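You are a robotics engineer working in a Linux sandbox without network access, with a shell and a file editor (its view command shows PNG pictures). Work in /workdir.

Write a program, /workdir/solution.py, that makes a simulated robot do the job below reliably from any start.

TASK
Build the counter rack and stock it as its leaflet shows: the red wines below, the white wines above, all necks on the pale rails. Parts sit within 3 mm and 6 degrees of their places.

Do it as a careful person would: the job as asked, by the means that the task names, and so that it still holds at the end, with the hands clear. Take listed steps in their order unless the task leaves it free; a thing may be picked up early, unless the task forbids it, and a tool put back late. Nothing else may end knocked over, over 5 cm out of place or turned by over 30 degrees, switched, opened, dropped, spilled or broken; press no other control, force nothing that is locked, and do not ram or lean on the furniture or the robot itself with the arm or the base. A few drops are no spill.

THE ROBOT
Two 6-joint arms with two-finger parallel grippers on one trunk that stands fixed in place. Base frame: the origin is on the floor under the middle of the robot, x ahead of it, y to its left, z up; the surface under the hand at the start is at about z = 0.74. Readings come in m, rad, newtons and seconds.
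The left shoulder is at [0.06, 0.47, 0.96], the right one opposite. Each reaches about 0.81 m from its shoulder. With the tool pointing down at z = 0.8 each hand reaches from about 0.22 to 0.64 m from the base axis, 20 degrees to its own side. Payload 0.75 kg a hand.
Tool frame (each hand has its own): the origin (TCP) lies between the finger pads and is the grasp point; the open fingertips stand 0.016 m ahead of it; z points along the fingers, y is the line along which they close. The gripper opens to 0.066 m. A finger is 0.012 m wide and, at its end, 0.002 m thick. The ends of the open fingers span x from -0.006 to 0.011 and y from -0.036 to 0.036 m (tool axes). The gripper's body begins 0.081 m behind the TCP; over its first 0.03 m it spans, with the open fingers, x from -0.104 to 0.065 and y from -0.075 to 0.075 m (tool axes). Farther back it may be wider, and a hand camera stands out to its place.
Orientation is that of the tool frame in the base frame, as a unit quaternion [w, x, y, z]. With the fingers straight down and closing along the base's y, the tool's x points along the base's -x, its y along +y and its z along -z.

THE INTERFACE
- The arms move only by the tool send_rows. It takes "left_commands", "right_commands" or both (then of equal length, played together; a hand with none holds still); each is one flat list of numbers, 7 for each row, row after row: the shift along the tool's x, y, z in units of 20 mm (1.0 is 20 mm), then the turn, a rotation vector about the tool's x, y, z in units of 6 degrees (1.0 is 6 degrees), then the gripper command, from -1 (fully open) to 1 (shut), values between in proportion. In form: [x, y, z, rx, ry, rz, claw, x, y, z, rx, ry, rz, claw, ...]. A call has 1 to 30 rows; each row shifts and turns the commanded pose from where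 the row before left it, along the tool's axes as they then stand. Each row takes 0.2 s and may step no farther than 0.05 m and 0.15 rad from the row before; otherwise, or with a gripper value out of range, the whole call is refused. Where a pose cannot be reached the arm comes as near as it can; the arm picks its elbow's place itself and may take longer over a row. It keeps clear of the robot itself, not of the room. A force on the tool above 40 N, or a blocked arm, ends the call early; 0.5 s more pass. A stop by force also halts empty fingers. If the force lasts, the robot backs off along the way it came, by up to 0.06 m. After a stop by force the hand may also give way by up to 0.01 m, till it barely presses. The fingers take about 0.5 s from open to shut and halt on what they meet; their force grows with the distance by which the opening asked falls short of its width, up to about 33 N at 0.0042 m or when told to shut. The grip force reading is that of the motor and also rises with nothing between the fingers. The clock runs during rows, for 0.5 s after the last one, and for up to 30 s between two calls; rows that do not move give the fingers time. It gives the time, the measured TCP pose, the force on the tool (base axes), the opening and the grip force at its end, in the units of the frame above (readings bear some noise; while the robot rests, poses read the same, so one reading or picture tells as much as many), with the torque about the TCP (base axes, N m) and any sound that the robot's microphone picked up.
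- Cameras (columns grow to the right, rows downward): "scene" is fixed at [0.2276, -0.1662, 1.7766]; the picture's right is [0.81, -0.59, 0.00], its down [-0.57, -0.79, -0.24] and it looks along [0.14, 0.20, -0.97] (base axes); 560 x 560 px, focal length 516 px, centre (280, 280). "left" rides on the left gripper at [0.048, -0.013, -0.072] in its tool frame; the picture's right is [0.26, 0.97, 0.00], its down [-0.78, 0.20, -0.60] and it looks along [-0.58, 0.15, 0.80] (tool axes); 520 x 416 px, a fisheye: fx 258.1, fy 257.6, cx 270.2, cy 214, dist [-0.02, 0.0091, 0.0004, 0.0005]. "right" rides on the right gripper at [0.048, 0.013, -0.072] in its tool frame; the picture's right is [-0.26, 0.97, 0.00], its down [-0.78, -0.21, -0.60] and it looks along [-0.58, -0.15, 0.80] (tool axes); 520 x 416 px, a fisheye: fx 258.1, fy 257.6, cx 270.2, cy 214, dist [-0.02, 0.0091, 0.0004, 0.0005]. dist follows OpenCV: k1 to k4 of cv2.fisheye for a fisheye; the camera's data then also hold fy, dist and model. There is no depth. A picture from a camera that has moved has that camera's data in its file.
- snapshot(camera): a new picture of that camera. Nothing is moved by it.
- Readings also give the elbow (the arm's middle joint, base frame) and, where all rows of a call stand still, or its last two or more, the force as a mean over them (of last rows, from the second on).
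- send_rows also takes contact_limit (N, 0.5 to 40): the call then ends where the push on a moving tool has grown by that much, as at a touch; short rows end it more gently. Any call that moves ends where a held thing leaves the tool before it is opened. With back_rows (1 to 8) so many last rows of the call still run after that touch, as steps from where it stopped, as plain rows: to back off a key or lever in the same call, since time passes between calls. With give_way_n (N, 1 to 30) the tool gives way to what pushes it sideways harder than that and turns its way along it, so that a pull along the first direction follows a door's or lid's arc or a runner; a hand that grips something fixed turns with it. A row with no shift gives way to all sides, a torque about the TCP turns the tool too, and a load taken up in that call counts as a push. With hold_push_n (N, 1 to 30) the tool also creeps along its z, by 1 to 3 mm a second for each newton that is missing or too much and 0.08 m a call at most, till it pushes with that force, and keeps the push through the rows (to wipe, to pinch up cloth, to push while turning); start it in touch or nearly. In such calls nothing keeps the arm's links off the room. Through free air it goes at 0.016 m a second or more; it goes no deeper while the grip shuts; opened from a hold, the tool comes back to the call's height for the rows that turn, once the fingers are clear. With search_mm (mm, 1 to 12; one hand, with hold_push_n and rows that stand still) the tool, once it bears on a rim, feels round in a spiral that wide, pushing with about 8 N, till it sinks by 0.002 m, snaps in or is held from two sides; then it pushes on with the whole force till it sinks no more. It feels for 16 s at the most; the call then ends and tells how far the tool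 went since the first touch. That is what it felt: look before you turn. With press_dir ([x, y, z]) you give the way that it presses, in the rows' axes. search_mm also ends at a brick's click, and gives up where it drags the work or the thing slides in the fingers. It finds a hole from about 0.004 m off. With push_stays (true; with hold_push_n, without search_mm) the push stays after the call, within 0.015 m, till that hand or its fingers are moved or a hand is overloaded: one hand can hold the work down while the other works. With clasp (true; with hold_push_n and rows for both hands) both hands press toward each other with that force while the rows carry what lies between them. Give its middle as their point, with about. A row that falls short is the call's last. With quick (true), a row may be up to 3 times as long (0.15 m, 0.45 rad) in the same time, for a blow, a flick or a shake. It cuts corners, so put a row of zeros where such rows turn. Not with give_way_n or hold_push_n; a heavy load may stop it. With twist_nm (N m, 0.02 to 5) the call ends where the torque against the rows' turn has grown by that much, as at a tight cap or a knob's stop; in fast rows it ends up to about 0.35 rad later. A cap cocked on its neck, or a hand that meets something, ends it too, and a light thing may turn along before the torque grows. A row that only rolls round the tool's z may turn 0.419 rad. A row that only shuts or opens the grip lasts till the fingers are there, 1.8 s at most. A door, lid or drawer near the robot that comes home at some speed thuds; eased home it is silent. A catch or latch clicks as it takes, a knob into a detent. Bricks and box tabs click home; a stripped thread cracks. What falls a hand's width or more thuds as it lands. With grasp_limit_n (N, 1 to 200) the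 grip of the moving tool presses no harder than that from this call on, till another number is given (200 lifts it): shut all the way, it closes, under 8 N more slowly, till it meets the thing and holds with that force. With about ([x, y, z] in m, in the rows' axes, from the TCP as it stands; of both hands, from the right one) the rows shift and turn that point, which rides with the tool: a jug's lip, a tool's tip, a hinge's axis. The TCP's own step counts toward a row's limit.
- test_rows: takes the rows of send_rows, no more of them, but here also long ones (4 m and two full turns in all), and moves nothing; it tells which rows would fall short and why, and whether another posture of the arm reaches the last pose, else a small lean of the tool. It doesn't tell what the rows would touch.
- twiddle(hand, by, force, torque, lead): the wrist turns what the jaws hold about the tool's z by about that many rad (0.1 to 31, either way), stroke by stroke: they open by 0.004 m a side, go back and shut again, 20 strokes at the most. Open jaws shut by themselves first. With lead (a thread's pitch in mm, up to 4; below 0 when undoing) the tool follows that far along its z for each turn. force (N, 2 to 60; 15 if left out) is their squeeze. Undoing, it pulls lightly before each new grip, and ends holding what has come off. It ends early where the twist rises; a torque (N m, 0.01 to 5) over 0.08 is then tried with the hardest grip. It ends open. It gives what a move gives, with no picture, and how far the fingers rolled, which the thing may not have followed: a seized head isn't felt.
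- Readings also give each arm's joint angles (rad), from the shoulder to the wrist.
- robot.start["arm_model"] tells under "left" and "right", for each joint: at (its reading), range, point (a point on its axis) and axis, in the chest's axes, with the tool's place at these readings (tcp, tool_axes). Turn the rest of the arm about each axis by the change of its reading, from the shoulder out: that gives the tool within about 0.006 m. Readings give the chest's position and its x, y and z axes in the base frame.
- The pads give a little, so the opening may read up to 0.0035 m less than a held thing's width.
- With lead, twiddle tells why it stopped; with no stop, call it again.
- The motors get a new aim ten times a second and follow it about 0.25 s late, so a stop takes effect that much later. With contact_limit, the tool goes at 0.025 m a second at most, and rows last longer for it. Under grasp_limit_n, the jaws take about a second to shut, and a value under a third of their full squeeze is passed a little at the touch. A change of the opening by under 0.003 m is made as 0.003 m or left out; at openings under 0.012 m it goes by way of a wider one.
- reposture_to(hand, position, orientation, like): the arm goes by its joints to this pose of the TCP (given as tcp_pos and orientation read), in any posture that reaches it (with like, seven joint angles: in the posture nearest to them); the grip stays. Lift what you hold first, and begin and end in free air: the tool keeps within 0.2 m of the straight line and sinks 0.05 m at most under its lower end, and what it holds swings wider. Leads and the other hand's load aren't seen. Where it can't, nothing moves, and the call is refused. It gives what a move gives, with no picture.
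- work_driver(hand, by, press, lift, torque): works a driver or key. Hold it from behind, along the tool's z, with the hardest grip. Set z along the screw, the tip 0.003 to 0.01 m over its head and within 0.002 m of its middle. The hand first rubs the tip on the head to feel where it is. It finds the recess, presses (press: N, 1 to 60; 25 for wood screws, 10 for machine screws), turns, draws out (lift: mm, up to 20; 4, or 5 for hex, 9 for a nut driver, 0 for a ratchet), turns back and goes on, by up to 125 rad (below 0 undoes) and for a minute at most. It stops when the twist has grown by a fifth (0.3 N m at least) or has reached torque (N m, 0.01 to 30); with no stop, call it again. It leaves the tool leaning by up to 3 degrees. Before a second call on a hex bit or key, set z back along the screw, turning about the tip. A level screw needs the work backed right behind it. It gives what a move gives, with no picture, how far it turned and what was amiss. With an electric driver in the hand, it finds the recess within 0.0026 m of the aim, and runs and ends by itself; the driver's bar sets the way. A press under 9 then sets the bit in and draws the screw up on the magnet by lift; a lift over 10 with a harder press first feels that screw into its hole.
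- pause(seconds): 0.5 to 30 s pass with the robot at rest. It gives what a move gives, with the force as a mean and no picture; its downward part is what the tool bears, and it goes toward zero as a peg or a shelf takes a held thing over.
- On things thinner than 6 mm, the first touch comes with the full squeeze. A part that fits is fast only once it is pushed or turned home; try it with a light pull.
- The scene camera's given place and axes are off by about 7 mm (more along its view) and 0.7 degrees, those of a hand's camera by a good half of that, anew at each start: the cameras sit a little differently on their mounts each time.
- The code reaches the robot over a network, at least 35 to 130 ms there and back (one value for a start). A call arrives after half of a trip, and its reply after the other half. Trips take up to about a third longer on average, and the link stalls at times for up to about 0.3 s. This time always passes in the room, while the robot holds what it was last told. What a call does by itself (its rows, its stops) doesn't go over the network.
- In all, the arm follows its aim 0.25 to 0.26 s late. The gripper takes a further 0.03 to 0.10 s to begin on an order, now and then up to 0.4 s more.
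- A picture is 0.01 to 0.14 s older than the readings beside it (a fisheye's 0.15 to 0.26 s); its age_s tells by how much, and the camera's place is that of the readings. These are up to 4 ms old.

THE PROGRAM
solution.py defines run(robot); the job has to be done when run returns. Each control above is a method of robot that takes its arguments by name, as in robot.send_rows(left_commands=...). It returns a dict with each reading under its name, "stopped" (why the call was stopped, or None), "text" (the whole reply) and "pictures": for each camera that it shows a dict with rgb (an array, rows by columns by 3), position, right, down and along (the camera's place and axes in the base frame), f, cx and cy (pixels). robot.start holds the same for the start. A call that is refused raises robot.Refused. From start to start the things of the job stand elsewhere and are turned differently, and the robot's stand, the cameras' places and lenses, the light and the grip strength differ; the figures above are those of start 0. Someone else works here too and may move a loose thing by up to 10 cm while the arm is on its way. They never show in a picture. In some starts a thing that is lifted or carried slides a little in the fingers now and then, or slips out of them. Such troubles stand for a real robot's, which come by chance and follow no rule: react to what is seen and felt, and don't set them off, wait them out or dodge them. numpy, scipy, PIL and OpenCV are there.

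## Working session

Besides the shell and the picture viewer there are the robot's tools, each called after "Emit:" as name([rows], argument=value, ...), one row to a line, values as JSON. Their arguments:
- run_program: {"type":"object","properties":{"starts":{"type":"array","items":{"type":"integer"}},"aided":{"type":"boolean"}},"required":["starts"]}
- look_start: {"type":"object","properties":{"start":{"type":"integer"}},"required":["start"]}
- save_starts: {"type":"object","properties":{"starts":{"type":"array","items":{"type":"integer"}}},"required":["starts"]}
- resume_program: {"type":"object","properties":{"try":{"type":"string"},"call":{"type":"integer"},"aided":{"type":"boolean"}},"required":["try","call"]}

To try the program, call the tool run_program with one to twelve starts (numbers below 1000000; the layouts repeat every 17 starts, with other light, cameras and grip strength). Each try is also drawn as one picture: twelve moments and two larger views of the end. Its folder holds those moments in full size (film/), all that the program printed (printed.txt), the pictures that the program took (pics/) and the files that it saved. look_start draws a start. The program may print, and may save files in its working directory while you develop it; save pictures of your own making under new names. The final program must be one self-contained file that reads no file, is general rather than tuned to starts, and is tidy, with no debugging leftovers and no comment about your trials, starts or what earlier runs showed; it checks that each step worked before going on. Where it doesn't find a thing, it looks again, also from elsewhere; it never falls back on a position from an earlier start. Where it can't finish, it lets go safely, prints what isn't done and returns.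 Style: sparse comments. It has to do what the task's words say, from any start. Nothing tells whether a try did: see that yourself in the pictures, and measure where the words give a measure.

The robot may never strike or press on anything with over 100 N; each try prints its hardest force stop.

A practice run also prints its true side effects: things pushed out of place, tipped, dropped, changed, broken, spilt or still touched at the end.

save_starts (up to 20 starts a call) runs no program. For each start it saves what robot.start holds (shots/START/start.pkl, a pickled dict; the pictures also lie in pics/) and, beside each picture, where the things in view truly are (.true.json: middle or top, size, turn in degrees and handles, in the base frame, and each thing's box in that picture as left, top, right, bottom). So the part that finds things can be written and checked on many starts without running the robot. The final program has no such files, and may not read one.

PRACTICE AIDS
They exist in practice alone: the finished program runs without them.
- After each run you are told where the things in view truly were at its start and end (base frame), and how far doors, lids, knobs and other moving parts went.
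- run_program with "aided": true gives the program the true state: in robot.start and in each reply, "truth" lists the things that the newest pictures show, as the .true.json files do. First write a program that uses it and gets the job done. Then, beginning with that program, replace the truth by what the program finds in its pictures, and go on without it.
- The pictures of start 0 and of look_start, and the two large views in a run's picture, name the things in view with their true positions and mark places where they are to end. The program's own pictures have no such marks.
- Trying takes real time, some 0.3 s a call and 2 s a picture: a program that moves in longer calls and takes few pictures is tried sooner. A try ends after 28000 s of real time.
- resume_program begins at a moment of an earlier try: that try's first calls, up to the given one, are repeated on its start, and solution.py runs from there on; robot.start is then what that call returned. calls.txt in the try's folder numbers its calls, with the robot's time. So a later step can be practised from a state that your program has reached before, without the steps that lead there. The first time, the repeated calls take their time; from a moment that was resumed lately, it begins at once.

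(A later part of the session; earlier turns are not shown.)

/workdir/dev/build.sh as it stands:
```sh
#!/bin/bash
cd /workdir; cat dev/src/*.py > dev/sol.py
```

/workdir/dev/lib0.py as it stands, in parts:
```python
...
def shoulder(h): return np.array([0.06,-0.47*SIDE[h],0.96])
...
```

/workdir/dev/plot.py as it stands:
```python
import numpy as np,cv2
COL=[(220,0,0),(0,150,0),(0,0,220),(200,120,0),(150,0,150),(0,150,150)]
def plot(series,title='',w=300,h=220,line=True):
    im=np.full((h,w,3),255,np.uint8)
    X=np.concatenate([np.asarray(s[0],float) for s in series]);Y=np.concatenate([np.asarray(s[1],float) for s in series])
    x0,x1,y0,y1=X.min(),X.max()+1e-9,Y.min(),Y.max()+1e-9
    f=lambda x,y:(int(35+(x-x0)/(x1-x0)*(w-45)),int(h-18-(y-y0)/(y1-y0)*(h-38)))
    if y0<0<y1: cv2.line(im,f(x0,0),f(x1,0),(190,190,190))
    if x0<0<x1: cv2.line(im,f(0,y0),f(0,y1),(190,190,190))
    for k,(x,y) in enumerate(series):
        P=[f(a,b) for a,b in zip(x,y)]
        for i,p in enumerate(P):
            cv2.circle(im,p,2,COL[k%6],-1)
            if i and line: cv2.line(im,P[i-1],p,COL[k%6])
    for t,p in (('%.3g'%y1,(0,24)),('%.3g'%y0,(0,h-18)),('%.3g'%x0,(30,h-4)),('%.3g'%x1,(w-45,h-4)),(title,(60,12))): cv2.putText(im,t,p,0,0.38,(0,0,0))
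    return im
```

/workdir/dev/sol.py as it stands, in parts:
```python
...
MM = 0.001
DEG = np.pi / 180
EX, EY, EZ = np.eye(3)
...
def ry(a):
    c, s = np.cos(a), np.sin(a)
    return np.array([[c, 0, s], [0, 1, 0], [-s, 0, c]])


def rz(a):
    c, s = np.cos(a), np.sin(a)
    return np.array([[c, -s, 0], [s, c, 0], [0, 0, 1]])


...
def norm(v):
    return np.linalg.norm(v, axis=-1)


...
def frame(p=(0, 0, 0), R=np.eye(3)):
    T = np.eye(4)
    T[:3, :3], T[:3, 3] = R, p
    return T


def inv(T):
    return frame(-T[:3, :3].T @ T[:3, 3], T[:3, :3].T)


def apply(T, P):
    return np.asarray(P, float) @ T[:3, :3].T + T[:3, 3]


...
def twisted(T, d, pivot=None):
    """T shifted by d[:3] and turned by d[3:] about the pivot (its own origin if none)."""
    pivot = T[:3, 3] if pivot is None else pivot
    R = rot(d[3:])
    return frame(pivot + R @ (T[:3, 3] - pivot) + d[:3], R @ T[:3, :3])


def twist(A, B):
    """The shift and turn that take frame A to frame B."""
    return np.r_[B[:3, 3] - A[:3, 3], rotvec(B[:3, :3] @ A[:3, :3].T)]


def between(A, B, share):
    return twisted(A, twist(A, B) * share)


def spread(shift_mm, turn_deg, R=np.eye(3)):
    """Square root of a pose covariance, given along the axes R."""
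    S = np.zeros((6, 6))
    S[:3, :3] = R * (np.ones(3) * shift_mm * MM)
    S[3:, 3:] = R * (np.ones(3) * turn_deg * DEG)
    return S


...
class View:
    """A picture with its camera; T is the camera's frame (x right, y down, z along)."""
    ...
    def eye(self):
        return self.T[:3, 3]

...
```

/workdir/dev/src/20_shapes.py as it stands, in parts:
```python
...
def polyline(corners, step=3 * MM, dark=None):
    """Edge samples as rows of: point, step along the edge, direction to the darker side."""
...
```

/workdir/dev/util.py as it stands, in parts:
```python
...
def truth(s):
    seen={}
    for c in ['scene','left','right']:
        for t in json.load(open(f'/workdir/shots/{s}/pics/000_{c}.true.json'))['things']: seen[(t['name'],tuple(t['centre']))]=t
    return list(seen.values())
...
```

View /workdir/v/a.png

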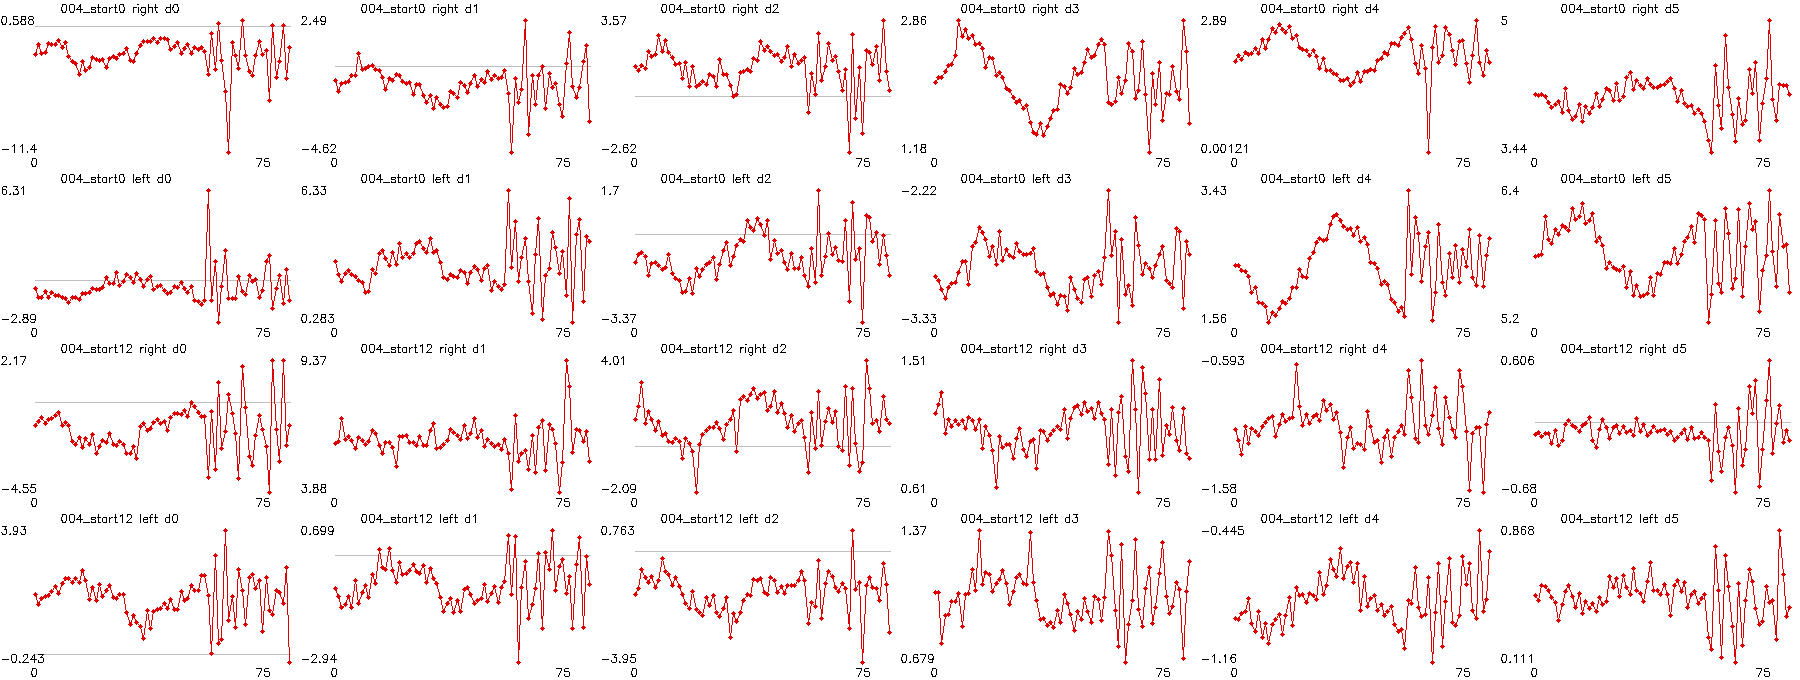

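```bash
cd /workdir
cd dev; cat >> src/20_shapes.py <<'EOF'

# ---------------------------------------------------------------- the hand

TIP_Z, PAD_X = 15.75 * MM, 3.5 * MM
FULL_WIDTH = 66 * MM
# Cuts through a finger: z, x from and to, y from and to (counted from the pad's end).
FINGER = np.array([[-78, -22, 22, 7, 28], [-52, -26, 26, 6.8, 27], [-38, -20.4, 27, 5.5, 25], [-29, -17, 18, 4.6, 22],
                   [-12, -10.9, 14.4, 2.8, 14.5], [15.75, -0.75, 8.8, 0.1, 2.3]]).T * MM


def box_points(low, high, step):
    axes = [np.linspace(a, b, int(np.ceil((b - a) / step)) + 1) for a, b in zip(low, high)]
    P = np.stack(np.meshgrid(*axes), -1).reshape(-1, 3)
    return P[(np.isclose(P, low) | np.isclose(P, high)).any(1)]


class Fingers(Shape):
    """Both fingers in the tool's frame, a little swollen, with the outline that the hand's camera sees."""

    def __init__(self, width):
        self.width = width
        self.half = np.array([29 * MM, width / 2 + 30 * MM, 80 * MM])
        lines = (([(8.95, 2.65, 15), (14.38, 14.51, -12)], -EX), ([(-1.01, 0.1, 15), (-21.02, 5.68, -40)], EX),
                 ([(7.95, 0.12, 15.75), (0, 0.12, 15.75)], -EZ))
        self.lines = np.vstack([polyline((np.array(ends) * MM + width / 2 * EY) * (1, side, 1), 1.5 * MM, dark)
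                                for ends, dark in lines for side in (1, -1)])

    def distance(self, P):
        x, y, z = P[..., 0], np.abs(P[..., 1]) - self.width / 2, P[..., 2]
        x0, x1, y0, y1 = (np.interp(z, FINGER[0], row) for row in FINGER[1:])
        return np.max([x0 - x, x - x1, y0 - y, y - y1, z - TIP_Z], 0) - 1.1 * MM


def finger_points():
    cuts = []
    for z in TIP_Z - np.array([0, 4, 9, 15, 22, 30, 38, 46, 54, 62, 71, 81, 91]) * MM:
        x0, x1, y0, y1 = (np.interp(z, FINGER[0], row) for row in FINGER[1:])
        P = np.array(list(itertools.product(np.linspace(x0, x1, 5), np.linspace(y0, y1, 3), [z])))
        cuts.append(np.delete(P, [4, 7, 10], 0))
    return np.vstack(cuts)


FINGER_POINTS = finger_points()
BODY_POINTS = np.vstack([box_points(np.array(low) * MM, np.array(high) * MM, step * MM) for low, high, step in (
    ((-22, -76, -110), (22, 76, -76), 13), ((-32, -30, -135), (36, 30, -79), 17), ((36, -26, -95), (67, 26, -67), 11),
    ((-112, -26, -140), (-50, 26, -92), 16), ((-36, -36, -235), (36, 36, -135), 24))])


def hand_points(width):
    finger = FINGER_POINTS + width / 2 * EY
    return np.vstack([finger, finger * (1, -1, 1), BODY_POINTS])

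EOF
cat > src/40_arm.py <<'EOF'

# ---------------------------------------------------------------- the arms

UPPER_ARM, FOREARM, TOOL = np.array([0.0595, 0, 0.3]), 0.3, 0.1998
LOW = np.array([-3.05, -1.81, 0.035, -3.05, -1.83, -3.05])
HIGH = np.array([3.05, 1.22, 3.1, 3.05, 2.19, 3.05])
DOWN = np.diag([-1.0, 1.0, -1.0])
OFFSET_SPREAD = np.array([0.02, 0.015, 0.02, 0.055, 0.025, 0.085])


class Trouble(Exception):
    """A step did not work."""


class Chain:
    """An arm's nominal kinematics. Angles are signed alike for both arms."""

    def __init__(self, shoulder):
        self.shoulder = shoulder

    def links(self, q):
        turret = rz(q[0])
        upper = turret @ ry(q[1])
        fore = upper @ ry(q[2])
        rolled = fore @ rz(q[3])
        R = rolled @ ry(q[4]) @ rz(q[5])
        elbow = self.shoulder + upper @ UPPER_ARM
        wrist = elbow + FOREARM * fore[:, 2]
        axes = np.array([EZ, turret[:, 1], turret[:, 1], fore[:, 2], rolled[:, 1], R[:, 2]])
        return frame(wrist + TOOL * R[:, 2], R), axes, np.array([self.shoulder, self.shoulder, elbow, wrist, wrist, wrist])

    def pose(self, q):
        return self.links(q)[0]

    def jacobian(self, q):
        T, axes, points = self.links(q)
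        return np.c_[np.cross(axes, T[:3, 3] - points), axes].T

    def solve(self, T):
        """Joint angles for the pose, elbow up; the arm points at what is out of reach."""
        w = T[:3, 3] - TOOL * T[:3, 2] - self.shoulder
        upper, crook = norm(UPPER_ARM), np.arctan2(UPPER_ARM[0], UPPER_ARM[2])
        bend = np.arccos(np.clip((w @ w - upper ** 2 - FOREARM ** 2) / (2 * upper * FOREARM), -1, 1))
        waist = np.arctan2(w[1], w[0])
        lean = (np.arctan2(np.hypot(w[0], w[1]), w[2]) - crook
                - np.arctan2(FOREARM * np.sin(bend), upper + FOREARM * np.cos(bend)))
        M = (rz(waist) @ ry(lean + bend + crook)).T @ T[:3, :3]
        return np.array([waist, lean, bend + crook, np.arctan2(M[1, 2], M[0, 2]),
                         np.arccos(np.clip(M[2, 2], -1, 1)), np.arctan2(M[2, 1], -M[2, 0])])


def wrapped(a):
    return (a + np.pi) % (2 * np.pi) - np.pi


class Calibration:
    """Learns from the hand's pictures where the tool truly is at given joint readings.

    Joint offsets, sag and the placing of the arm are linear terms; a smooth field over the postures
    and the play of the last moves take up the rest.
    """

    def __init__(self, chain):
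        self.chain = chain
        self.offsets = np.zeros(6)
        self.records = []

    def terms(self, q, load):
        q = q + self.offsets
        T, J = self.chain.pose(q), self.chain.jacobian(q)
        sag = J[2] * [0, 0.02, 0.05, 0.05, 0.06, 0]
        placing = np.c_[spread(8, 0)[:, :3], np.r_[np.cross(EZ, T[:3, 3] - (0.4, 0, 0)), EZ] * 0.7 * DEG]
        return T, J, np.c_[J * OFFSET_SPREAD, J * sag, J * sag * 0.6 * load, placing, spread(0.7, 0.3, T[:3, :3])]

    def kernel(self, a, b):
        """Covariance of the pose errors of two lists of (readings, travel so far, jacobian, terms)."""
        (qa, ta, Ja, Fa), (qb, tb, Jb, Fb) = ([np.array(part) for part in zip(*side)] for side in (a, b))
        near = np.exp(-0.5 * (((qa[:, None] - qb) / [0.5, 0.4, 0.6, 0.8, 0.6, 1.5]) ** 2).sum(-1))
        recent = np.exp(-np.abs(ta[:, None] - tb) / 0.25)
        Ja, Jb = (J.reshape(-1, 6) * [1, 1, 1.3, 2.2, 2, 2.2] for J in (Ja, Jb))
        return (Fa.reshape(len(Ja), -1) @ Fb.reshape(len(Jb), -1).T
                + Ja @ Jb.T * np.kron(0.003 ** 2 * near + 0.0014 ** 2 * recent, np.ones((6, 6))))

    def add(self, q, load, travel, T, C):
        self.records = self.records[-39:] + [(q, load, travel, T, 4 * C + spread(0.2, 0.06) ** 2)]
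        for again in (True, False) if len(self.records) > 4 else (True, True, False):
            self.known, misses = [], []
            for q, load, travel, T, _ in self.records:
                nominal, J, F = self.terms(q, load)
                self.known.append((q, travel, J, F))
                misses.append(twist(nominal, T) + J @ self.offsets)
            K = self.kernel(self.known, self.known)
            for i, record in enumerate(self.records):
                K[6 * i:6 * i + 6, 6 * i:6 * i + 6] += record[4]
            self.inverse = np.linalg.inv(K)
            self.weights = self.inverse @ np.concatenate(misses)
            if again:
                self.offsets = OFFSET_SPREAD * (np.vstack([F[:, :6] for *_, F in self.known]).T @ self.weights)

    def predict(self, q, load, travel):
        """The tool's pose and its covariance."""
        nominal, J, F = self.terms(q, load)
        here = [(q, travel, J, F)]
        C = self.kernel(here, here)
        if not self.records:
            return nominal, C
        k = self.kernel(here, self.known)
        return twisted(nominal, k @ self.weights - J @ self.offsets), C - k @ self.inverse @ k.T


class Arm:
    def __init__(self, robot, name):
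        self.robot, self.name = robot, name
        self.side = 1 if name == "left" else -1
        start = robot.start
        chest = frame(start["chest position"], np.array(start["chest axes"]).T)
        self.chain = Chain(apply(chest, start["arm_model"][name]["point"][1]))
        self.calibration = Calibration(self.chain)
        self.q, self.travel = None, 0.0
        self.read(start)
        self.aim = self.q.copy()
        self.slack = np.array([0, 0.006, 0, 0, 0, 0])
        self.opening = self.width
        self.held = self.hold = None
        w, x, y, z = start[name + "_orientation"]
        tool = frame(start[name + "_tcp_pos"], Rotation.from_quat([x, y, z, w]).as_matrix())
        self.mount = inv(tool) @ View(start["pictures"][name]).T

    def read(self, reply):
        q = np.array(reply[self.name + "_joint angles"])[[0, 1, 3, 4, 5, 6]] * [-self.side, 1, 1, -self.side, 1, -self.side]
        if self.q is not None:
            self.travel += norm(q - self.q)
        self.q, self.width = q, reply[self.name + "_grip_width"]

    @property
    def load(self):
        return float(self.held is not None and self.held.kind in ("red", "white"))

    def pose_at(self, q):
        return self.calibration.predict(q, self.load, self.travel + norm(q - self.q))[0]

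    @property
    def T(self):
        return self.pose_at(self.q)

    def rough_joints(self, T):
        return wrapped(self.chain.solve(T) - self.calibration.offsets)

    def joints_for(self, T):
        q = self.rough_joints(T)
        for _ in range(3):
            J = self.chain.jacobian(q + self.calibration.offsets)
            q = q + np.linalg.solve(J.T @ J + 1e-5 * np.eye(6), J.T @ twist(self.pose_at(q), T))
        return q

    def band(self, q):
        """How far each joint trails its command through friction."""
        out = np.clip((np.hypot(*(self.chain.links(q)[2][3] - self.chain.shoulder)[:2]) - 0.25) / 0.3, 0, 1.2)
        return np.array([2.5, 8 + 8 * out + 2 * self.load, 6 + 2 * out + 2 * self.load, 3, 4, 3]) * 1e-3

    def send(self, aims, **options):
        """Plays commanded joint angles, one row for each."""
        rows = []
        T = self.chain.pose(self.aim)
        claw = float(np.clip(1 - 2 * self.opening / FULL_WIDTH, -1, 1))
        for aim in aims:
            goal = self.chain.pose(aim)
            d = twist(T, goal)
            count = int(max(norm(d[:3]) / 0.048, norm(d[3:]) / 0.145)) + 1
            for _ in range(count):
                R = T[:3, :3]
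                rows += [*(R.T @ d[:3] / count / 0.02), *(R.T @ d[3:] / count / (6 * DEG)), claw]
                T = twisted(T, d / count)
        for i in range(0, len(rows), 210):
            reply = self.robot.send_rows(**{self.name + "_commands": [float(v) for v in rows[i:i + 210]]}, **options)
            self.read(reply)
            if reply["stopped"]:
                self.aim = self.q.copy()
                return reply
        self.aim = np.array(aims[-1])
        return reply

    def follow(self, path, rest=1, free=True):
        """Takes the joints along the path of readings, leading each by its friction. True if not stopped."""
        lead = np.clip(self.aim + self.slack - self.q, -self.band(self.q), self.band(self.q))
        anchor, before, aims = self.q.copy(), self.q.copy(), []
        for q in path:
            going = np.abs(q - anchor) > 0.0012
            lead = np.where(going, np.sign(q - anchor) * self.band(q), 0.7 * lead)
            anchor[going] = q[going]
            aims.append(np.clip(q + lead - self.slack, LOW + [0, 0, 0.2, 0, 0, 0], HIGH))
        reply = self.send(aims + aims[-1:] * rest)
        if free and not reply["stopped"]:
            miss = self.q - path[-1]
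            stuck_within = (np.abs(self.q - before) < 0.0015) & (np.abs(lead) < 0.8 * self.band(self.q))
            self.slack += np.where(stuck_within, 0, np.clip(miss, -0.03, 0.03)) * np.where(np.abs(miss) > 0.006, 0.6, 0.35)
        return not reply["stopped"]

    def glide(self, T, step=8 * MM, **options):
        """A straight, slow move of the tool."""
        start, goal = self.T, self.joints_for(T)
        d = twist(start, T)
        count = int(max(norm(d[:3]) / step, norm(d[3:]) / (6 * step))) + 1
        shares = np.arange(1, count + 1) / count
        ends = wrapped(self.q - self.rough_joints(start)), wrapped(goal - self.rough_joints(T))
        path = [self.rough_joints(between(start, T, s)) + (1 - s) * ends[0] + s * ends[1] for s in shares]
        if np.abs(np.diff([self.q] + path, axis=0)).max() > 0.6:
            raise Trouble("no straight way for the %s arm" % self.name)
        return self.follow(path, **options)

    def sweep(self, stations, speed=1.0):
        """A move in joint space through the stations, eased at both ends."""
        stations = np.array([self.q] + list(stations))
        lengths = [1e-6 + max(norm(self.chain.pose(a)[:3, 3] - self.chain.pose(b)[:3, 3]) / 0.035, np.abs(a - b).max() / 0.1)
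                   for a, b in zip(stations, stations[1:])]
        marks = np.r_[0, np.cumsum(lengths)]
        count = int(marks[-1] / speed) + 3
        pace = np.minimum(np.minimum(np.arange(1, count + 1), np.arange(count, 0, -1)), 2.5)
        places = np.cumsum(pace) / pace.sum() * marks[-1]
        return self.follow(np.array([np.interp(places, marks, column) for column in stations.T]).T, rest=2)

    def settle(self, T, points, tolerance, tries=5):
        """Nudges the tool till its points are where the pose T has them. The last bit falls to the wrist."""
        points = np.atleast_2d(points)
        for attempt in range(tries + 1):
            now = self.T
            miss = (apply(T, points) - apply(now, points)) / tolerance
            if norm(miss).max() < 1 or attempt == tries:
                return norm(miss).max()
            J = self.chain.jacobian(self.q + self.calibration.offsets)
            A = np.vstack([(J[:3] + np.cross(J[3:].T, P - now[:3, 3]).T) / np.reshape(tolerance, (-1, 1))
                           for P in apply(now, points)] + [J[3:] / (1.5 * DEG)])
            b = np.r_[miss.ravel(), twist(now, T)[3:] / (1.5 * DEG)]
            options = []
            for big in itertools.product((False, True), repeat=3):
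                use = np.r_[big, True, True, True]
                dq = np.zeros(6)
                dq[use] = np.linalg.solve(A[:, use].T @ A[:, use] + 100 * np.eye(use.sum()), A[:, use].T @ b)
                options.append((((A @ dq - b) ** 2).sum() + ((A[:, use] * 0.0022) ** 2).sum(), dq))
            self.follow([self.q + min(options, key=lambda option: option[0])[1]])

    def grip(self, opening, **options):
        self.opening = opening
        self.send([self.aim] * 3, **options)

EOF
./build.sh
cat > t9.py <<'EOF'
from util import *
out=pickle.load(open('/workdir/v/err.pkl','rb'))
for h,s in (('right',-1),('left',1)):
    c=Calibration(Chain(np.array([.06,.47*s,.96])));tr=0
    for o in out:
        if o['run'][:3]=='003' and o['h']==h and o['Q']>.5:
            tr+=1;T,C=c.predict(o['q'],0,tr);k=np.r_[[1000]*3,[1/DEG]*3];t0=time.time()
            c.add(o['q'],0,tr,o['Tt'],o['C'])
            print(h[0],(twist(T,o['Tt'])*k).round(1),(np.sqrt(np.diag(C))*k).round(1),'%.2f'%(time.time()-t0))
    print(c.offsets)
EOF
python3 t9.py
```

```text
r [-2.3  0.4  2.2  3.5  2.2  4.6] [14.8 13.9 13.8  2.6  2.8  5.2] 0.00
r [-0.1  0.7  0.8  0.1 -0.1 -0. ] [1.5 1.6 1.4 0.3 0.3 0.4] 0.00
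r [-0.9 -0.5 -0.5  0.1  0.   0.1] [1.7 2.1 1.9 0.4 0.4 0.4] 0.00
r [ 1.1 -0.   0.3  0.1 -0.2 -0.1] [1.9 1.8 2.1 0.5 0.5 0.4] 0.00
r [-0.7  0.2 -0.4  0.   0.1  0.1] [1.7 1.7 2.  0.4 0.4 0.4] 0.00
r [-0.8  1.2  0.9  0.1 -0.1  0.1] [2.6 2.3 2.5 0.6 0.6 0.7] 0.00
r [-0.5 -0.  -0.1 -0.4 -0.1  0.1] [1.9 2.  2.2 0.5 0.4 0.5] 0.00
r [ 0.2 -0.1 -0.6 -0.   0.2  0. ] [2.4 2.  2.1 0.4 0.5 0.5] 0.00
r [ 0.   0.1 -0.4  0.  -0.   0. ] [1.6 1.4 1.2 0.3 0.3 0.4] 0.00
r [-0.9 -0.1 -2.2  0.2 -0.1 -0.1] [1.8 1.5 1.4 0.3 0.4 0.4] 0.00
r [ 0.1  0.8 -0.   0.2 -0.2  0.1] [1.8 1.3 1.5 0.3 0.4 0.4] 0.00
r [-0.4  2.2 -1.2  0.4  0.   0.1] [2.5 2.4 2.1 0.5 0.5 0.6] 0.01
r [0.1 1.4 0.2 0.1 0.1 0.1] [1.5 1.2 1.2 0.3 0.3 0.4] 0.01
r [-0.2 -0.6 -1.4  0.4 -0.1 -0.1] [1.3 1.1 1.2 0.3 0.3 0.3] 0.01
r [ 0.8 -1.2 -0.9 -0.1 -0.1 -0.2] [1.6 1.8 2.  0.4 0.4 0.4] 0.01
r [ 0.1 -0.2  0.2  0.2  0.5 -0.2] [1.5 1.7 1.8 0.4 0.3 0.4] 0.01
r [-0.9 -0.  -1.1 -0.   0.   0. ] [1.5 1.4 1.9 0.3 0.4 0.3] 0.01
r [ 0.2 -1.1  1.8 -0.  -0.  -0.3] [2.1 1.9 2.  0.5 0.6 0.5] 0.01
[-0.0174 -0.0005 -0.0029  0.0747 -0.0068 -0.1212]
l [-2.   0.7  0.3 -2.4  1.5  5.3] [14.9 13.9 13.8  2.6  2.8  5.2] 0.00
l [ 0.4 -0.4 -0.1  0.1  0.1  0.1] [2.3 2.2 2.3 0.5 0.5 0.5] 0.00
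l [-0.3 -0.3  1.   0.1  0.1  0.1] [3.5 2.5 2.8 0.5 0.5 0.6] 0.00
l [-0.1 -0.2 -0.2 -0.1 -0.   0.3] [1.7 1.6 1.2 0.3 0.3 0.4] 0.00
l [-0.7 -1.  -0.  -0.  -0.  -0. ] [1.9 2.4 2.4 0.4 0.4 0.4] 0.00
l [-1.3 -0.4  0.1  0.1 -0.1  0.1] [1.7 1.9 1.9 0.4 0.4 0.5] 0.00
l [-0.1 -1.1  0.8 -0.1 -0.   0.3] [2.6 2.1 2.2 0.5 0.7 0.7] 0.00
l [ 1.6  1.3  1.3 -0.7  0.  -0.1] [2.6 2.4 2.4 0.5 0.6 0.5] 0.00
[ 0.0123  0.0035 -0.0042 -0.0498 -0.0104 -0.0652]
```

```bash
cd /workdir && ls -la . dev dev/src && cat dev/build.sh && cat dev/src/10_geom.py dev/src/20_shapes.py
```

```text
.:
total 40
drwxr-xr-x  8 agent agent 4096 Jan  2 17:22 .
drwxr-xr-x 22 root  root  4096 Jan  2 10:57 ..
drwxr-xr-x  4 agent agent 4096 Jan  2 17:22 dev
drwxr-xr-x  2 agent agent 4096 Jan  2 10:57 pics
drwxr-xr-x  8 agent agent 4096 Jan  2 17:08 runs
drwxr-xr-x 19 agent agent 4096 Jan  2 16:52 shots
-rw-r--r--  1 agent agent  664 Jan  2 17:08 solution.py
drwxr-xr-x  3 agent agent 4096 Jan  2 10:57 start0
drwxr-xr-x  2 agent agent 4096 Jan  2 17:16 v

dev:
total 124
drwxr-xr-x 4 agent agent  4096 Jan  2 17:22 .
drwxr-xr-x 8 agent agent  4096 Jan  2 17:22 ..
drwxr-xr-x 2 agent agent  4096 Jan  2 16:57 __pycache__
-rw-r--r-- 1 agent agent  3480 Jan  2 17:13 ba.py
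-rw-r--r-- 1 agent agent  3583 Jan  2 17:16 bafinger.py
-rwxr-xr-x 1 agent agent    55 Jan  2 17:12 build.sh
-rw-r--r-- 1 agent agent  1303 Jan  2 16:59 cam.py
-rw-r--r-- 1 agent agent   753 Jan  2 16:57 k0.py
-rw-r--r-- 1 agent agent  3086 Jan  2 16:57 lib0.py
-rw-r--r-- 1 agent agent   938 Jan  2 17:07 plot.py
-rw-r--r-- 1 agent agent   836 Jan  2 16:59 sheet.py
-rw-r--r-- 1 agent agent 35267 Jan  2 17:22 sol.py
drwxr-xr-x 2 agent agent  4096 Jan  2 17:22 src
-rw-r--r-- 1 agent agent  1030 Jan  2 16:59 t1.py
-rw-r--r-- 1 agent agent   426 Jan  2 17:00 t2.py
-rw-r--r-- 1 agent agent  1088 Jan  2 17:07 t3.py
-rw-r--r-- 1 agent agent   667 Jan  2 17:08 t4.py
-rw-r--r-- 1 agent agent   888 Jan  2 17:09 t5.py
-rw-r--r-- 1 agent agent   836 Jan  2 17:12 t6.py
-rw-r--r-- 1 agent agent  1204 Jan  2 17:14 t7.py
-rw-r--r-- 1 agent agent  1737 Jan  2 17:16 t8.py
-rw-r--r-- 1 agent agent   507 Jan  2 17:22 t9.py
-rw-r--r-- 1 agent agent  2003 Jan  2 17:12 util.py

dev/src:
total 48
drwxr-xr-x 2 agent agent  4096 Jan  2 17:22 .
drwxr-xr-x 4 agent agent  4096 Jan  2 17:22 ..
-rw-r--r-- 1 agent agent  2236 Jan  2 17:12 10_geom.py
-rw-r--r-- 1 agent agent 10592 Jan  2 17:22 20_shapes.py
-rw-r--r-- 1 agent agent 10809 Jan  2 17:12 30_vision.py
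-rw-r--r-- 1 agent agent 11630 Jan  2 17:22 40_arm.py
#!/bin/bash
cd /workdir; cat dev/src/*.py > dev/sol.py
"""Builds the counter rack and stocks it: red wines, posts, upper rails, white wines."""
import itertools

import cv2
import numpy as np
from scipy.optimize import minimize
from scipy.spatial.transform import Rotation

MM = 0.001
DEG = np.pi / 180
EX, EY, EZ = np.eye(3)


# ---------------------------------------------------------------- geometry

def rx(a):
    c, s = np.cos(a), np.sin(a)
    return np.array([[1, 0, 0], [0, c, -s], [0, s, c]])


def ry(a):
    c, s = np.cos(a), np.sin(a)
    return np.array([[c, 0, s], [0, 1, 0], [-s, 0, c]])


def rz(a):
    c, s = np.cos(a), np.sin(a)
    return np.array([[c, -s, 0], [s, c, 0], [0, 0, 1]])


def rot(vector):
    return cv2.Rodrigues(np.array(vector, float))[0]


def rotvec(R):
    return Rotation.from_matrix(R).as_rotvec()


def norm(v):
    return np.linalg.norm(v, axis=-1)


def unit(v):
    return v / (norm(v)[..., None] + 1e-12)


def angle(a, b):
    return np.arccos(np.clip(unit(a) @ unit(b), -1, 1))


def swing(a, b):
    """The least turn that takes direction a to direction b."""
    return rot(unit(np.cross(a, b)) * angle(a, b))


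def frame(p=(0, 0, 0), R=np.eye(3)):
    T = np.eye(4)
    T[:3, :3], T[:3, 3] = R, p
    return T


def inv(T):
    return frame(-T[:3, :3].T @ T[:3, 3], T[:3, :3].T)


def apply(T, P):
    return np.asarray(P, float) @ T[:3, :3].T + T[:3, 3]


def local(T, P):
    return (np.asarray(P, float) - T[:3, 3]) @ T[:3, :3]


def shifted(T, step):
    return frame(T[:3, 3] + step, T[:3, :3])


def twisted(T, d, pivot=None):
    """T shifted by d[:3] and turned by d[3:] about the pivot (its own origin if none)."""
    pivot = T[:3, 3] if pivot is None else pivot
    R = rot(d[3:])
    return frame(pivot + R @ (T[:3, 3] - pivot) + d[:3], R @ T[:3, :3])


def twist(A, B):
    """The shift and turn that take frame A to frame B."""
    return np.r_[B[:3, 3] - A[:3, 3], rotvec(B[:3, :3] @ A[:3, :3].T)]


def between(A, B, share):
    return twisted(A, twist(A, B) * share)


def spread(shift_mm, turn_deg, R=np.eye(3)):
    """Square root of a pose covariance, given along the axes R."""
    S = np.zeros((6, 6))
    S[:3, :3] = R * (np.ones(3) * shift_mm * MM)
    S[3:, 3:] = R * (np.ones(3) * turn_deg * DEG)
    return S


# ---------------------------------------------------------------- the parts

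RAIL_HALF = np.array([11, 104, 14]) * MM
RAIL_X = 57.5 * MM
HOLE_Y, HOLE_R = 89 * MM, 5.65 * MM
NOTCH_Y = 36 * MM
PALE_NOTCH, DARK_NOTCH = (14.7 * MM, 19.7 * MM), (26.6 * MM, 20 * MM)  # radius, height of the centre
PLATE_HALF = np.array([75, 103.4, 6]) * MM
POST_R, POST_HALF = 8.9 * MM, 22.5 * MM
PIN_R, PIN_END = 4.95 * MM, 35.5 * MM
BOTTLE_R, BOTTLE_HALF, CAP_R, CAP_Z = 25.6 * MM, 93.6 * MM, 13.6 * MM, 51.9 * MM
SHOULDER_Z, NECK_Z, NECK_R = 13 * MM, 44.4 * MM, 13 * MM
BOARD_HALF = np.array([164.5, 384.8, 4.7]) * MM
BLOCK_HALF = np.array([12.8, 12.8, 5.9]) * MM
BLOCK_X, BLOCK_Y = (-90 * MM, -10 * MM), 160 * MM


def box_distance(P, half):
    q = np.abs(P) - half
    return norm(np.maximum(q, 0)) + np.minimum(q.max(-1), 0)


def rod_distance(P, radius, half):
    a, b = np.hypot(P[..., 0], P[..., 1]) - radius, np.abs(P[..., 2]) - half
    return np.hypot(np.maximum(a, 0), np.maximum(b, 0)) + np.minimum(np.maximum(a, b), 0)


def polyline(corners, step=3 * MM, dark=None):
    """Edge samples as rows of: point, step along the edge, direction to the darker side."""
    rows = []
    corners = np.asarray(corners, float)
    for a, b in zip(corners, corners[1:]):
        n = max(1, round(norm(b - a) / step + 0.017))
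        P = a + (np.arange(n)[:, None] + 0.5) / n * (b - a)
        rows.append(np.c_[P, np.tile((b - a) / n, (n, 1)), np.tile(np.zeros(3) if dark is None else dark, (n, 1))])
    return np.vstack(rows)


def ring(centre, radius, n=24, hole=False):
    a = (np.arange(n) + 0.5) * 2 * np.pi / n
    out = np.c_[np.cos(a), np.sin(a), 0 * a]
    return np.c_[centre + radius * out, np.cross(EZ, out) * 2 * np.pi * radius / n, -out * hole]


def rectangle(half, z, step=3 * MM):
    return polyline([(x * half[0], y * half[1], z) for x, y in ((1, 1), (1, -1), (-1, -1), (-1, 1), (1, 1))], step)


def moved(edges, step):
    return edges + np.r_[step, np.zeros(6)]


class Shape:
    half = None
    lines = np.zeros((0, 9))

    def distance(self, P):
        return box_distance(P, self.half)

    def edges(self, eye):
        return self.lines


class Box(Shape):
    def __init__(self, half, step=3 * MM, hole=False):
        self.half = np.asarray(half, float)
        self.lines = np.vstack([rectangle(half, half[2], step), rectangle(half, -half[2], step)]
                               + [ring(half[2] * EZ, HOLE_R, hole=True)] * hole)


class Rail(Shape):
    """Long along y, notches up."""

    def __init__(self, notch):
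        self.half, self.notch = RAIL_HALF, notch
        (w, l, h), (r, zc) = RAIL_HALF, notch
        a = np.linspace(-1, 1, 13) * np.arccos((zc - h) / r)
        arcs = [(y + r * np.sin(t), zc - r * np.cos(t)) for y in (-NOTCH_Y, NOTCH_Y) for t in a]
        outline = [(-l, -h), (-l, h)] + arcs + [(l, h), (l, -h), (-l, -h)]
        across = [(y, z) for y, z in outline[:-1] if abs(z) > h - 1e-6]
        self.lines = np.vstack([polyline([(x, y, z) for y, z in outline]) for x in (-w, w)]
                               + [polyline([(-w, y, z), (w, y, z)]) for y, z in across]
                               + [ring((0, y, z), HOLE_R, hole=True) for y in (-HOLE_Y, HOLE_Y) for z in (-h, h)])

    def distance(self, P):
        notch = self.notch[0] - np.hypot(np.abs(P[..., 1]) - NOTCH_Y, P[..., 2] - self.notch[1])
        return np.maximum(box_distance(P, self.half), notch)


class Turned(Shape):
    """A body of revolution about z, given by stretches of (z, radius)."""

    def __init__(self, stretches, rings):
        self.side = np.vstack([polyline([(r, 0, z) for z, r in s], 2.5 * MM) for s in stretches])
        self.lines = np.vstack([ring(z * EZ, r, n) for z, r, n in rings])

    def edges(self, eye):
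        r, z, dr, dz = self.side[:, [0, 2, 3, 5]].T
        cos = (r - dr / dz * (z - eye[2])) / (np.hypot(eye[0], eye[1]) + 1e-9)
        rows = [self.lines]
        for sign in (1, -1):
            a = np.arctan2(eye[1], eye[0]) + sign * np.arccos(np.clip(cos, -1, 1))
            c, s = np.cos(a), np.sin(a)
            step = np.c_[dr * c, dr * s, dz] * np.where(np.abs(cos) < 1, 1, 1e-3)[:, None]
            rows.append(np.c_[r * c, r * s, z, step, np.zeros((len(r), 3))])
        return np.vstack(rows)


class Post(Turned):
    def __init__(self):
        self.half = np.array([POST_R, POST_R, PIN_END])
        chamfer = 1 * MM
        super().__init__([[(-POST_HALF, POST_R), (POST_HALF, POST_R)]]
                         + [[(s * POST_HALF, PIN_R), (s * (PIN_END - chamfer), PIN_R)] for s in (-1, 1)],
                         [(s * POST_HALF, POST_R, 28) for s in (-1, 1)]
                         + [(s * PIN_END, PIN_R - chamfer, 16) for s in (-1, 1)])

    def distance(self, P):
        return np.minimum(rod_distance(P, POST_R, POST_HALF), rod_distance(P, PIN_R, PIN_END))


class Bottle(Turned):
    """Neck toward +z."""

    def __init__(self):
        self.half = np.array([BOTTLE_R, BOTTLE_R, BOTTLE_HALF])
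        t = np.linspace(0, 1, 9)
        heel = 3 * MM
        glass = ([(heel - BOTTLE_HALF, BOTTLE_R)]
                 + list(zip(SHOULDER_Z + t * (NECK_Z - SHOULDER_Z), BOTTLE_R + (NECK_R - BOTTLE_R) * t * t * (3 - 2 * t)))
                 + [(CAP_Z, NECK_R)])
        self.profile = np.array(glass).T
        super().__init__([glass, [(CAP_Z, CAP_R), (BOTTLE_HALF - 1 * MM, CAP_R)]],
                         [(CAP_Z, CAP_R, 36), (BOTTLE_HALF, CAP_R - 0.8 * MM, 36), (-BOTTLE_HALF, BOTTLE_R - 2.5 * MM, 48)])

    def distance(self, P):
        return rod_distance(P, np.interp(P[..., 2], *self.profile), BOTTLE_HALF)


class Group(Shape):
    def __init__(self, members):
        self.members = [(shape, np.array(at, float)) for shape, at in members]
        self.half = np.max([np.abs(at) + shape.half for shape, at in self.members], 0)
        self.lines = np.vstack([moved(shape.lines, at) for shape, at in self.members])

    def distance(self, P):
        return np.min([shape.distance(P - at) for shape, at in self.members], 0)


class Board(Group):
    """Origin in the middle of its top."""

    def __init__(self):
        block = Box(BLOCK_HALF, hole=True)
        super().__init__([(Box(BOARD_HALF, 6 * MM), -BOARD_HALF[2] * EZ)]
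                         + [(block, (x, y, BLOCK_HALF[2])) for x in BLOCK_X for y in (-BLOCK_Y, BLOCK_Y)])


class Base(Group):
    """Origin in the middle of its underside, the dark rail toward +x."""

    def __init__(self):
        z = 2 * PLATE_HALF[2] + RAIL_HALF[2]
        super().__init__([(Box(PLATE_HALF), PLATE_HALF[2] * EZ),
                          (Rail(PALE_NOTCH), (-RAIL_X, 0, z)), (Rail(DARK_NOTCH), (RAIL_X, 0, z))])
        self.lines = self.lines[self.distance(self.lines[:, :3] + 0.5 * MM * EZ) > -0.3 * MM]


SHAPES = {"board": Board(), "base": Base(), "post": Post(), "pale": Rail(PALE_NOTCH), "dark": Rail(DARK_NOTCH),
          "red": Bottle(), "white": Bottle()}


class Thing:
    def __init__(self, kind, T, shape=None):
        self.kind, self.T = kind, T
        self.shape = shape or SHAPES[kind]

    @property
    def p(self):
        return self.T[:3, 3]

    def distance(self, P):
        return self.shape.distance(local(self.T, P))

    def edges(self, eye):
        rows = self.shape.edges(local(self.T, eye))
        return moved((rows.reshape(-1, 3, 3) @ self.T[:3, :3].T).reshape(-1, 9), self.p)

    def hides(self, P, eye):
        """Which of the points it hides from the eye."""
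        A = local(self.T, P)
        D = local(self.T, eye) - A
        length = norm(D)
        D = D / length[:, None] + 1e-9
        a, b = (-self.shape.half - A) / D, (self.shape.half - A) / D
        enter = np.maximum(np.minimum(a, b).max(1), 0)
        leave = np.minimum(np.maximum(a, b).min(1), length)
        hidden = leave > enter + 0.3 * MM
        if hidden.any():
            share = np.array([0.01, 0.04, 0.1, 0.18, 0.28, 0.39, 0.5, 0.61, 0.72, 0.83, 0.94])
            t = enter[hidden, None] + (leave - enter)[hidden, None] * share
            hidden[hidden] = self.shape.distance(A[hidden, None] + t[..., None] * D[hidden, None]).min(1) < -0.15 * MM
        return hidden


# ---------------------------------------------------------------- the hand

TIP_Z, PAD_X = 15.75 * MM, 3.5 * MM
FULL_WIDTH = 66 * MM
# Cuts through a finger: z, x from and to, y from and to (counted from the pad's end).
FINGER = np.array([[-78, -22, 22, 7, 28], [-52, -26, 26, 6.8, 27], [-38, -20.4, 27, 5.5, 25], [-29, -17, 18, 4.6, 22],
                   [-12, -10.9, 14.4, 2.8, 14.5], [15.75, -0.75, 8.8, 0.1, 2.3]]).T * MM


def box_points(low, high, step):
    axes = [np.linspace(a, b, int(np.ceil((b - a) / step)) + 1) for a, b in zip(low, high)]
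    P = np.stack(np.meshgrid(*axes), -1).reshape(-1, 3)
    return P[(np.isclose(P, low) | np.isclose(P, high)).any(1)]


class Fingers(Shape):
    """Both fingers in the tool's frame, a little swollen, with the outline that the hand's camera sees."""

    def __init__(self, width):
        self.width = width
        self.half = np.array([29 * MM, width / 2 + 30 * MM, 80 * MM])
        lines = (([(8.95, 2.65, 15), (14.38, 14.51, -12)], -EX), ([(-1.01, 0.1, 15), (-21.02, 5.68, -40)], EX),
                 ([(7.95, 0.12, 15.75), (0, 0.12, 15.75)], -EZ))
        self.lines = np.vstack([polyline((np.array(ends) * MM + width / 2 * EY) * (1, side, 1), 1.5 * MM, dark)
                                for ends, dark in lines for side in (1, -1)])

    def distance(self, P):
        x, y, z = P[..., 0], np.abs(P[..., 1]) - self.width / 2, P[..., 2]
        x0, x1, y0, y1 = (np.interp(z, FINGER[0], row) for row in FINGER[1:])
        return np.max([x0 - x, x - x1, y0 - y, y - y1, z - TIP_Z], 0) - 1.1 * MM


def finger_points():
    cuts = []
    for z in TIP_Z - np.array([0, 4, 9, 15, 22, 30, 38, 46, 54, 62, 71, 81, 91]) * MM:
        x0, x1, y0, y1 = (np.interp(z, FINGER[0], row) for row in FINGER[1:])
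        P = np.array(list(itertools.product(np.linspace(x0, x1, 5), np.linspace(y0, y1, 3), [z])))
        cuts.append(np.delete(P, [4, 7, 10], 0))
    return np.vstack(cuts)


FINGER_POINTS = finger_points()
BODY_POINTS = np.vstack([box_points(np.array(low) * MM, np.array(high) * MM, step * MM) for low, high, step in (
    ((-22, -76, -110), (22, 76, -76), 13), ((-32, -30, -135), (36, 30, -79), 17), ((36, -26, -95), (67, 26, -67), 11),
    ((-112, -26, -140), (-50, 26, -92), 16), ((-36, -36, -235), (36, 36, -135), 24))])


def hand_points(width):
    finger = FINGER_POINTS + width / 2 * EY
    return np.vstack([finger, finger * (1, -1, 1), BODY_POINTS])
```

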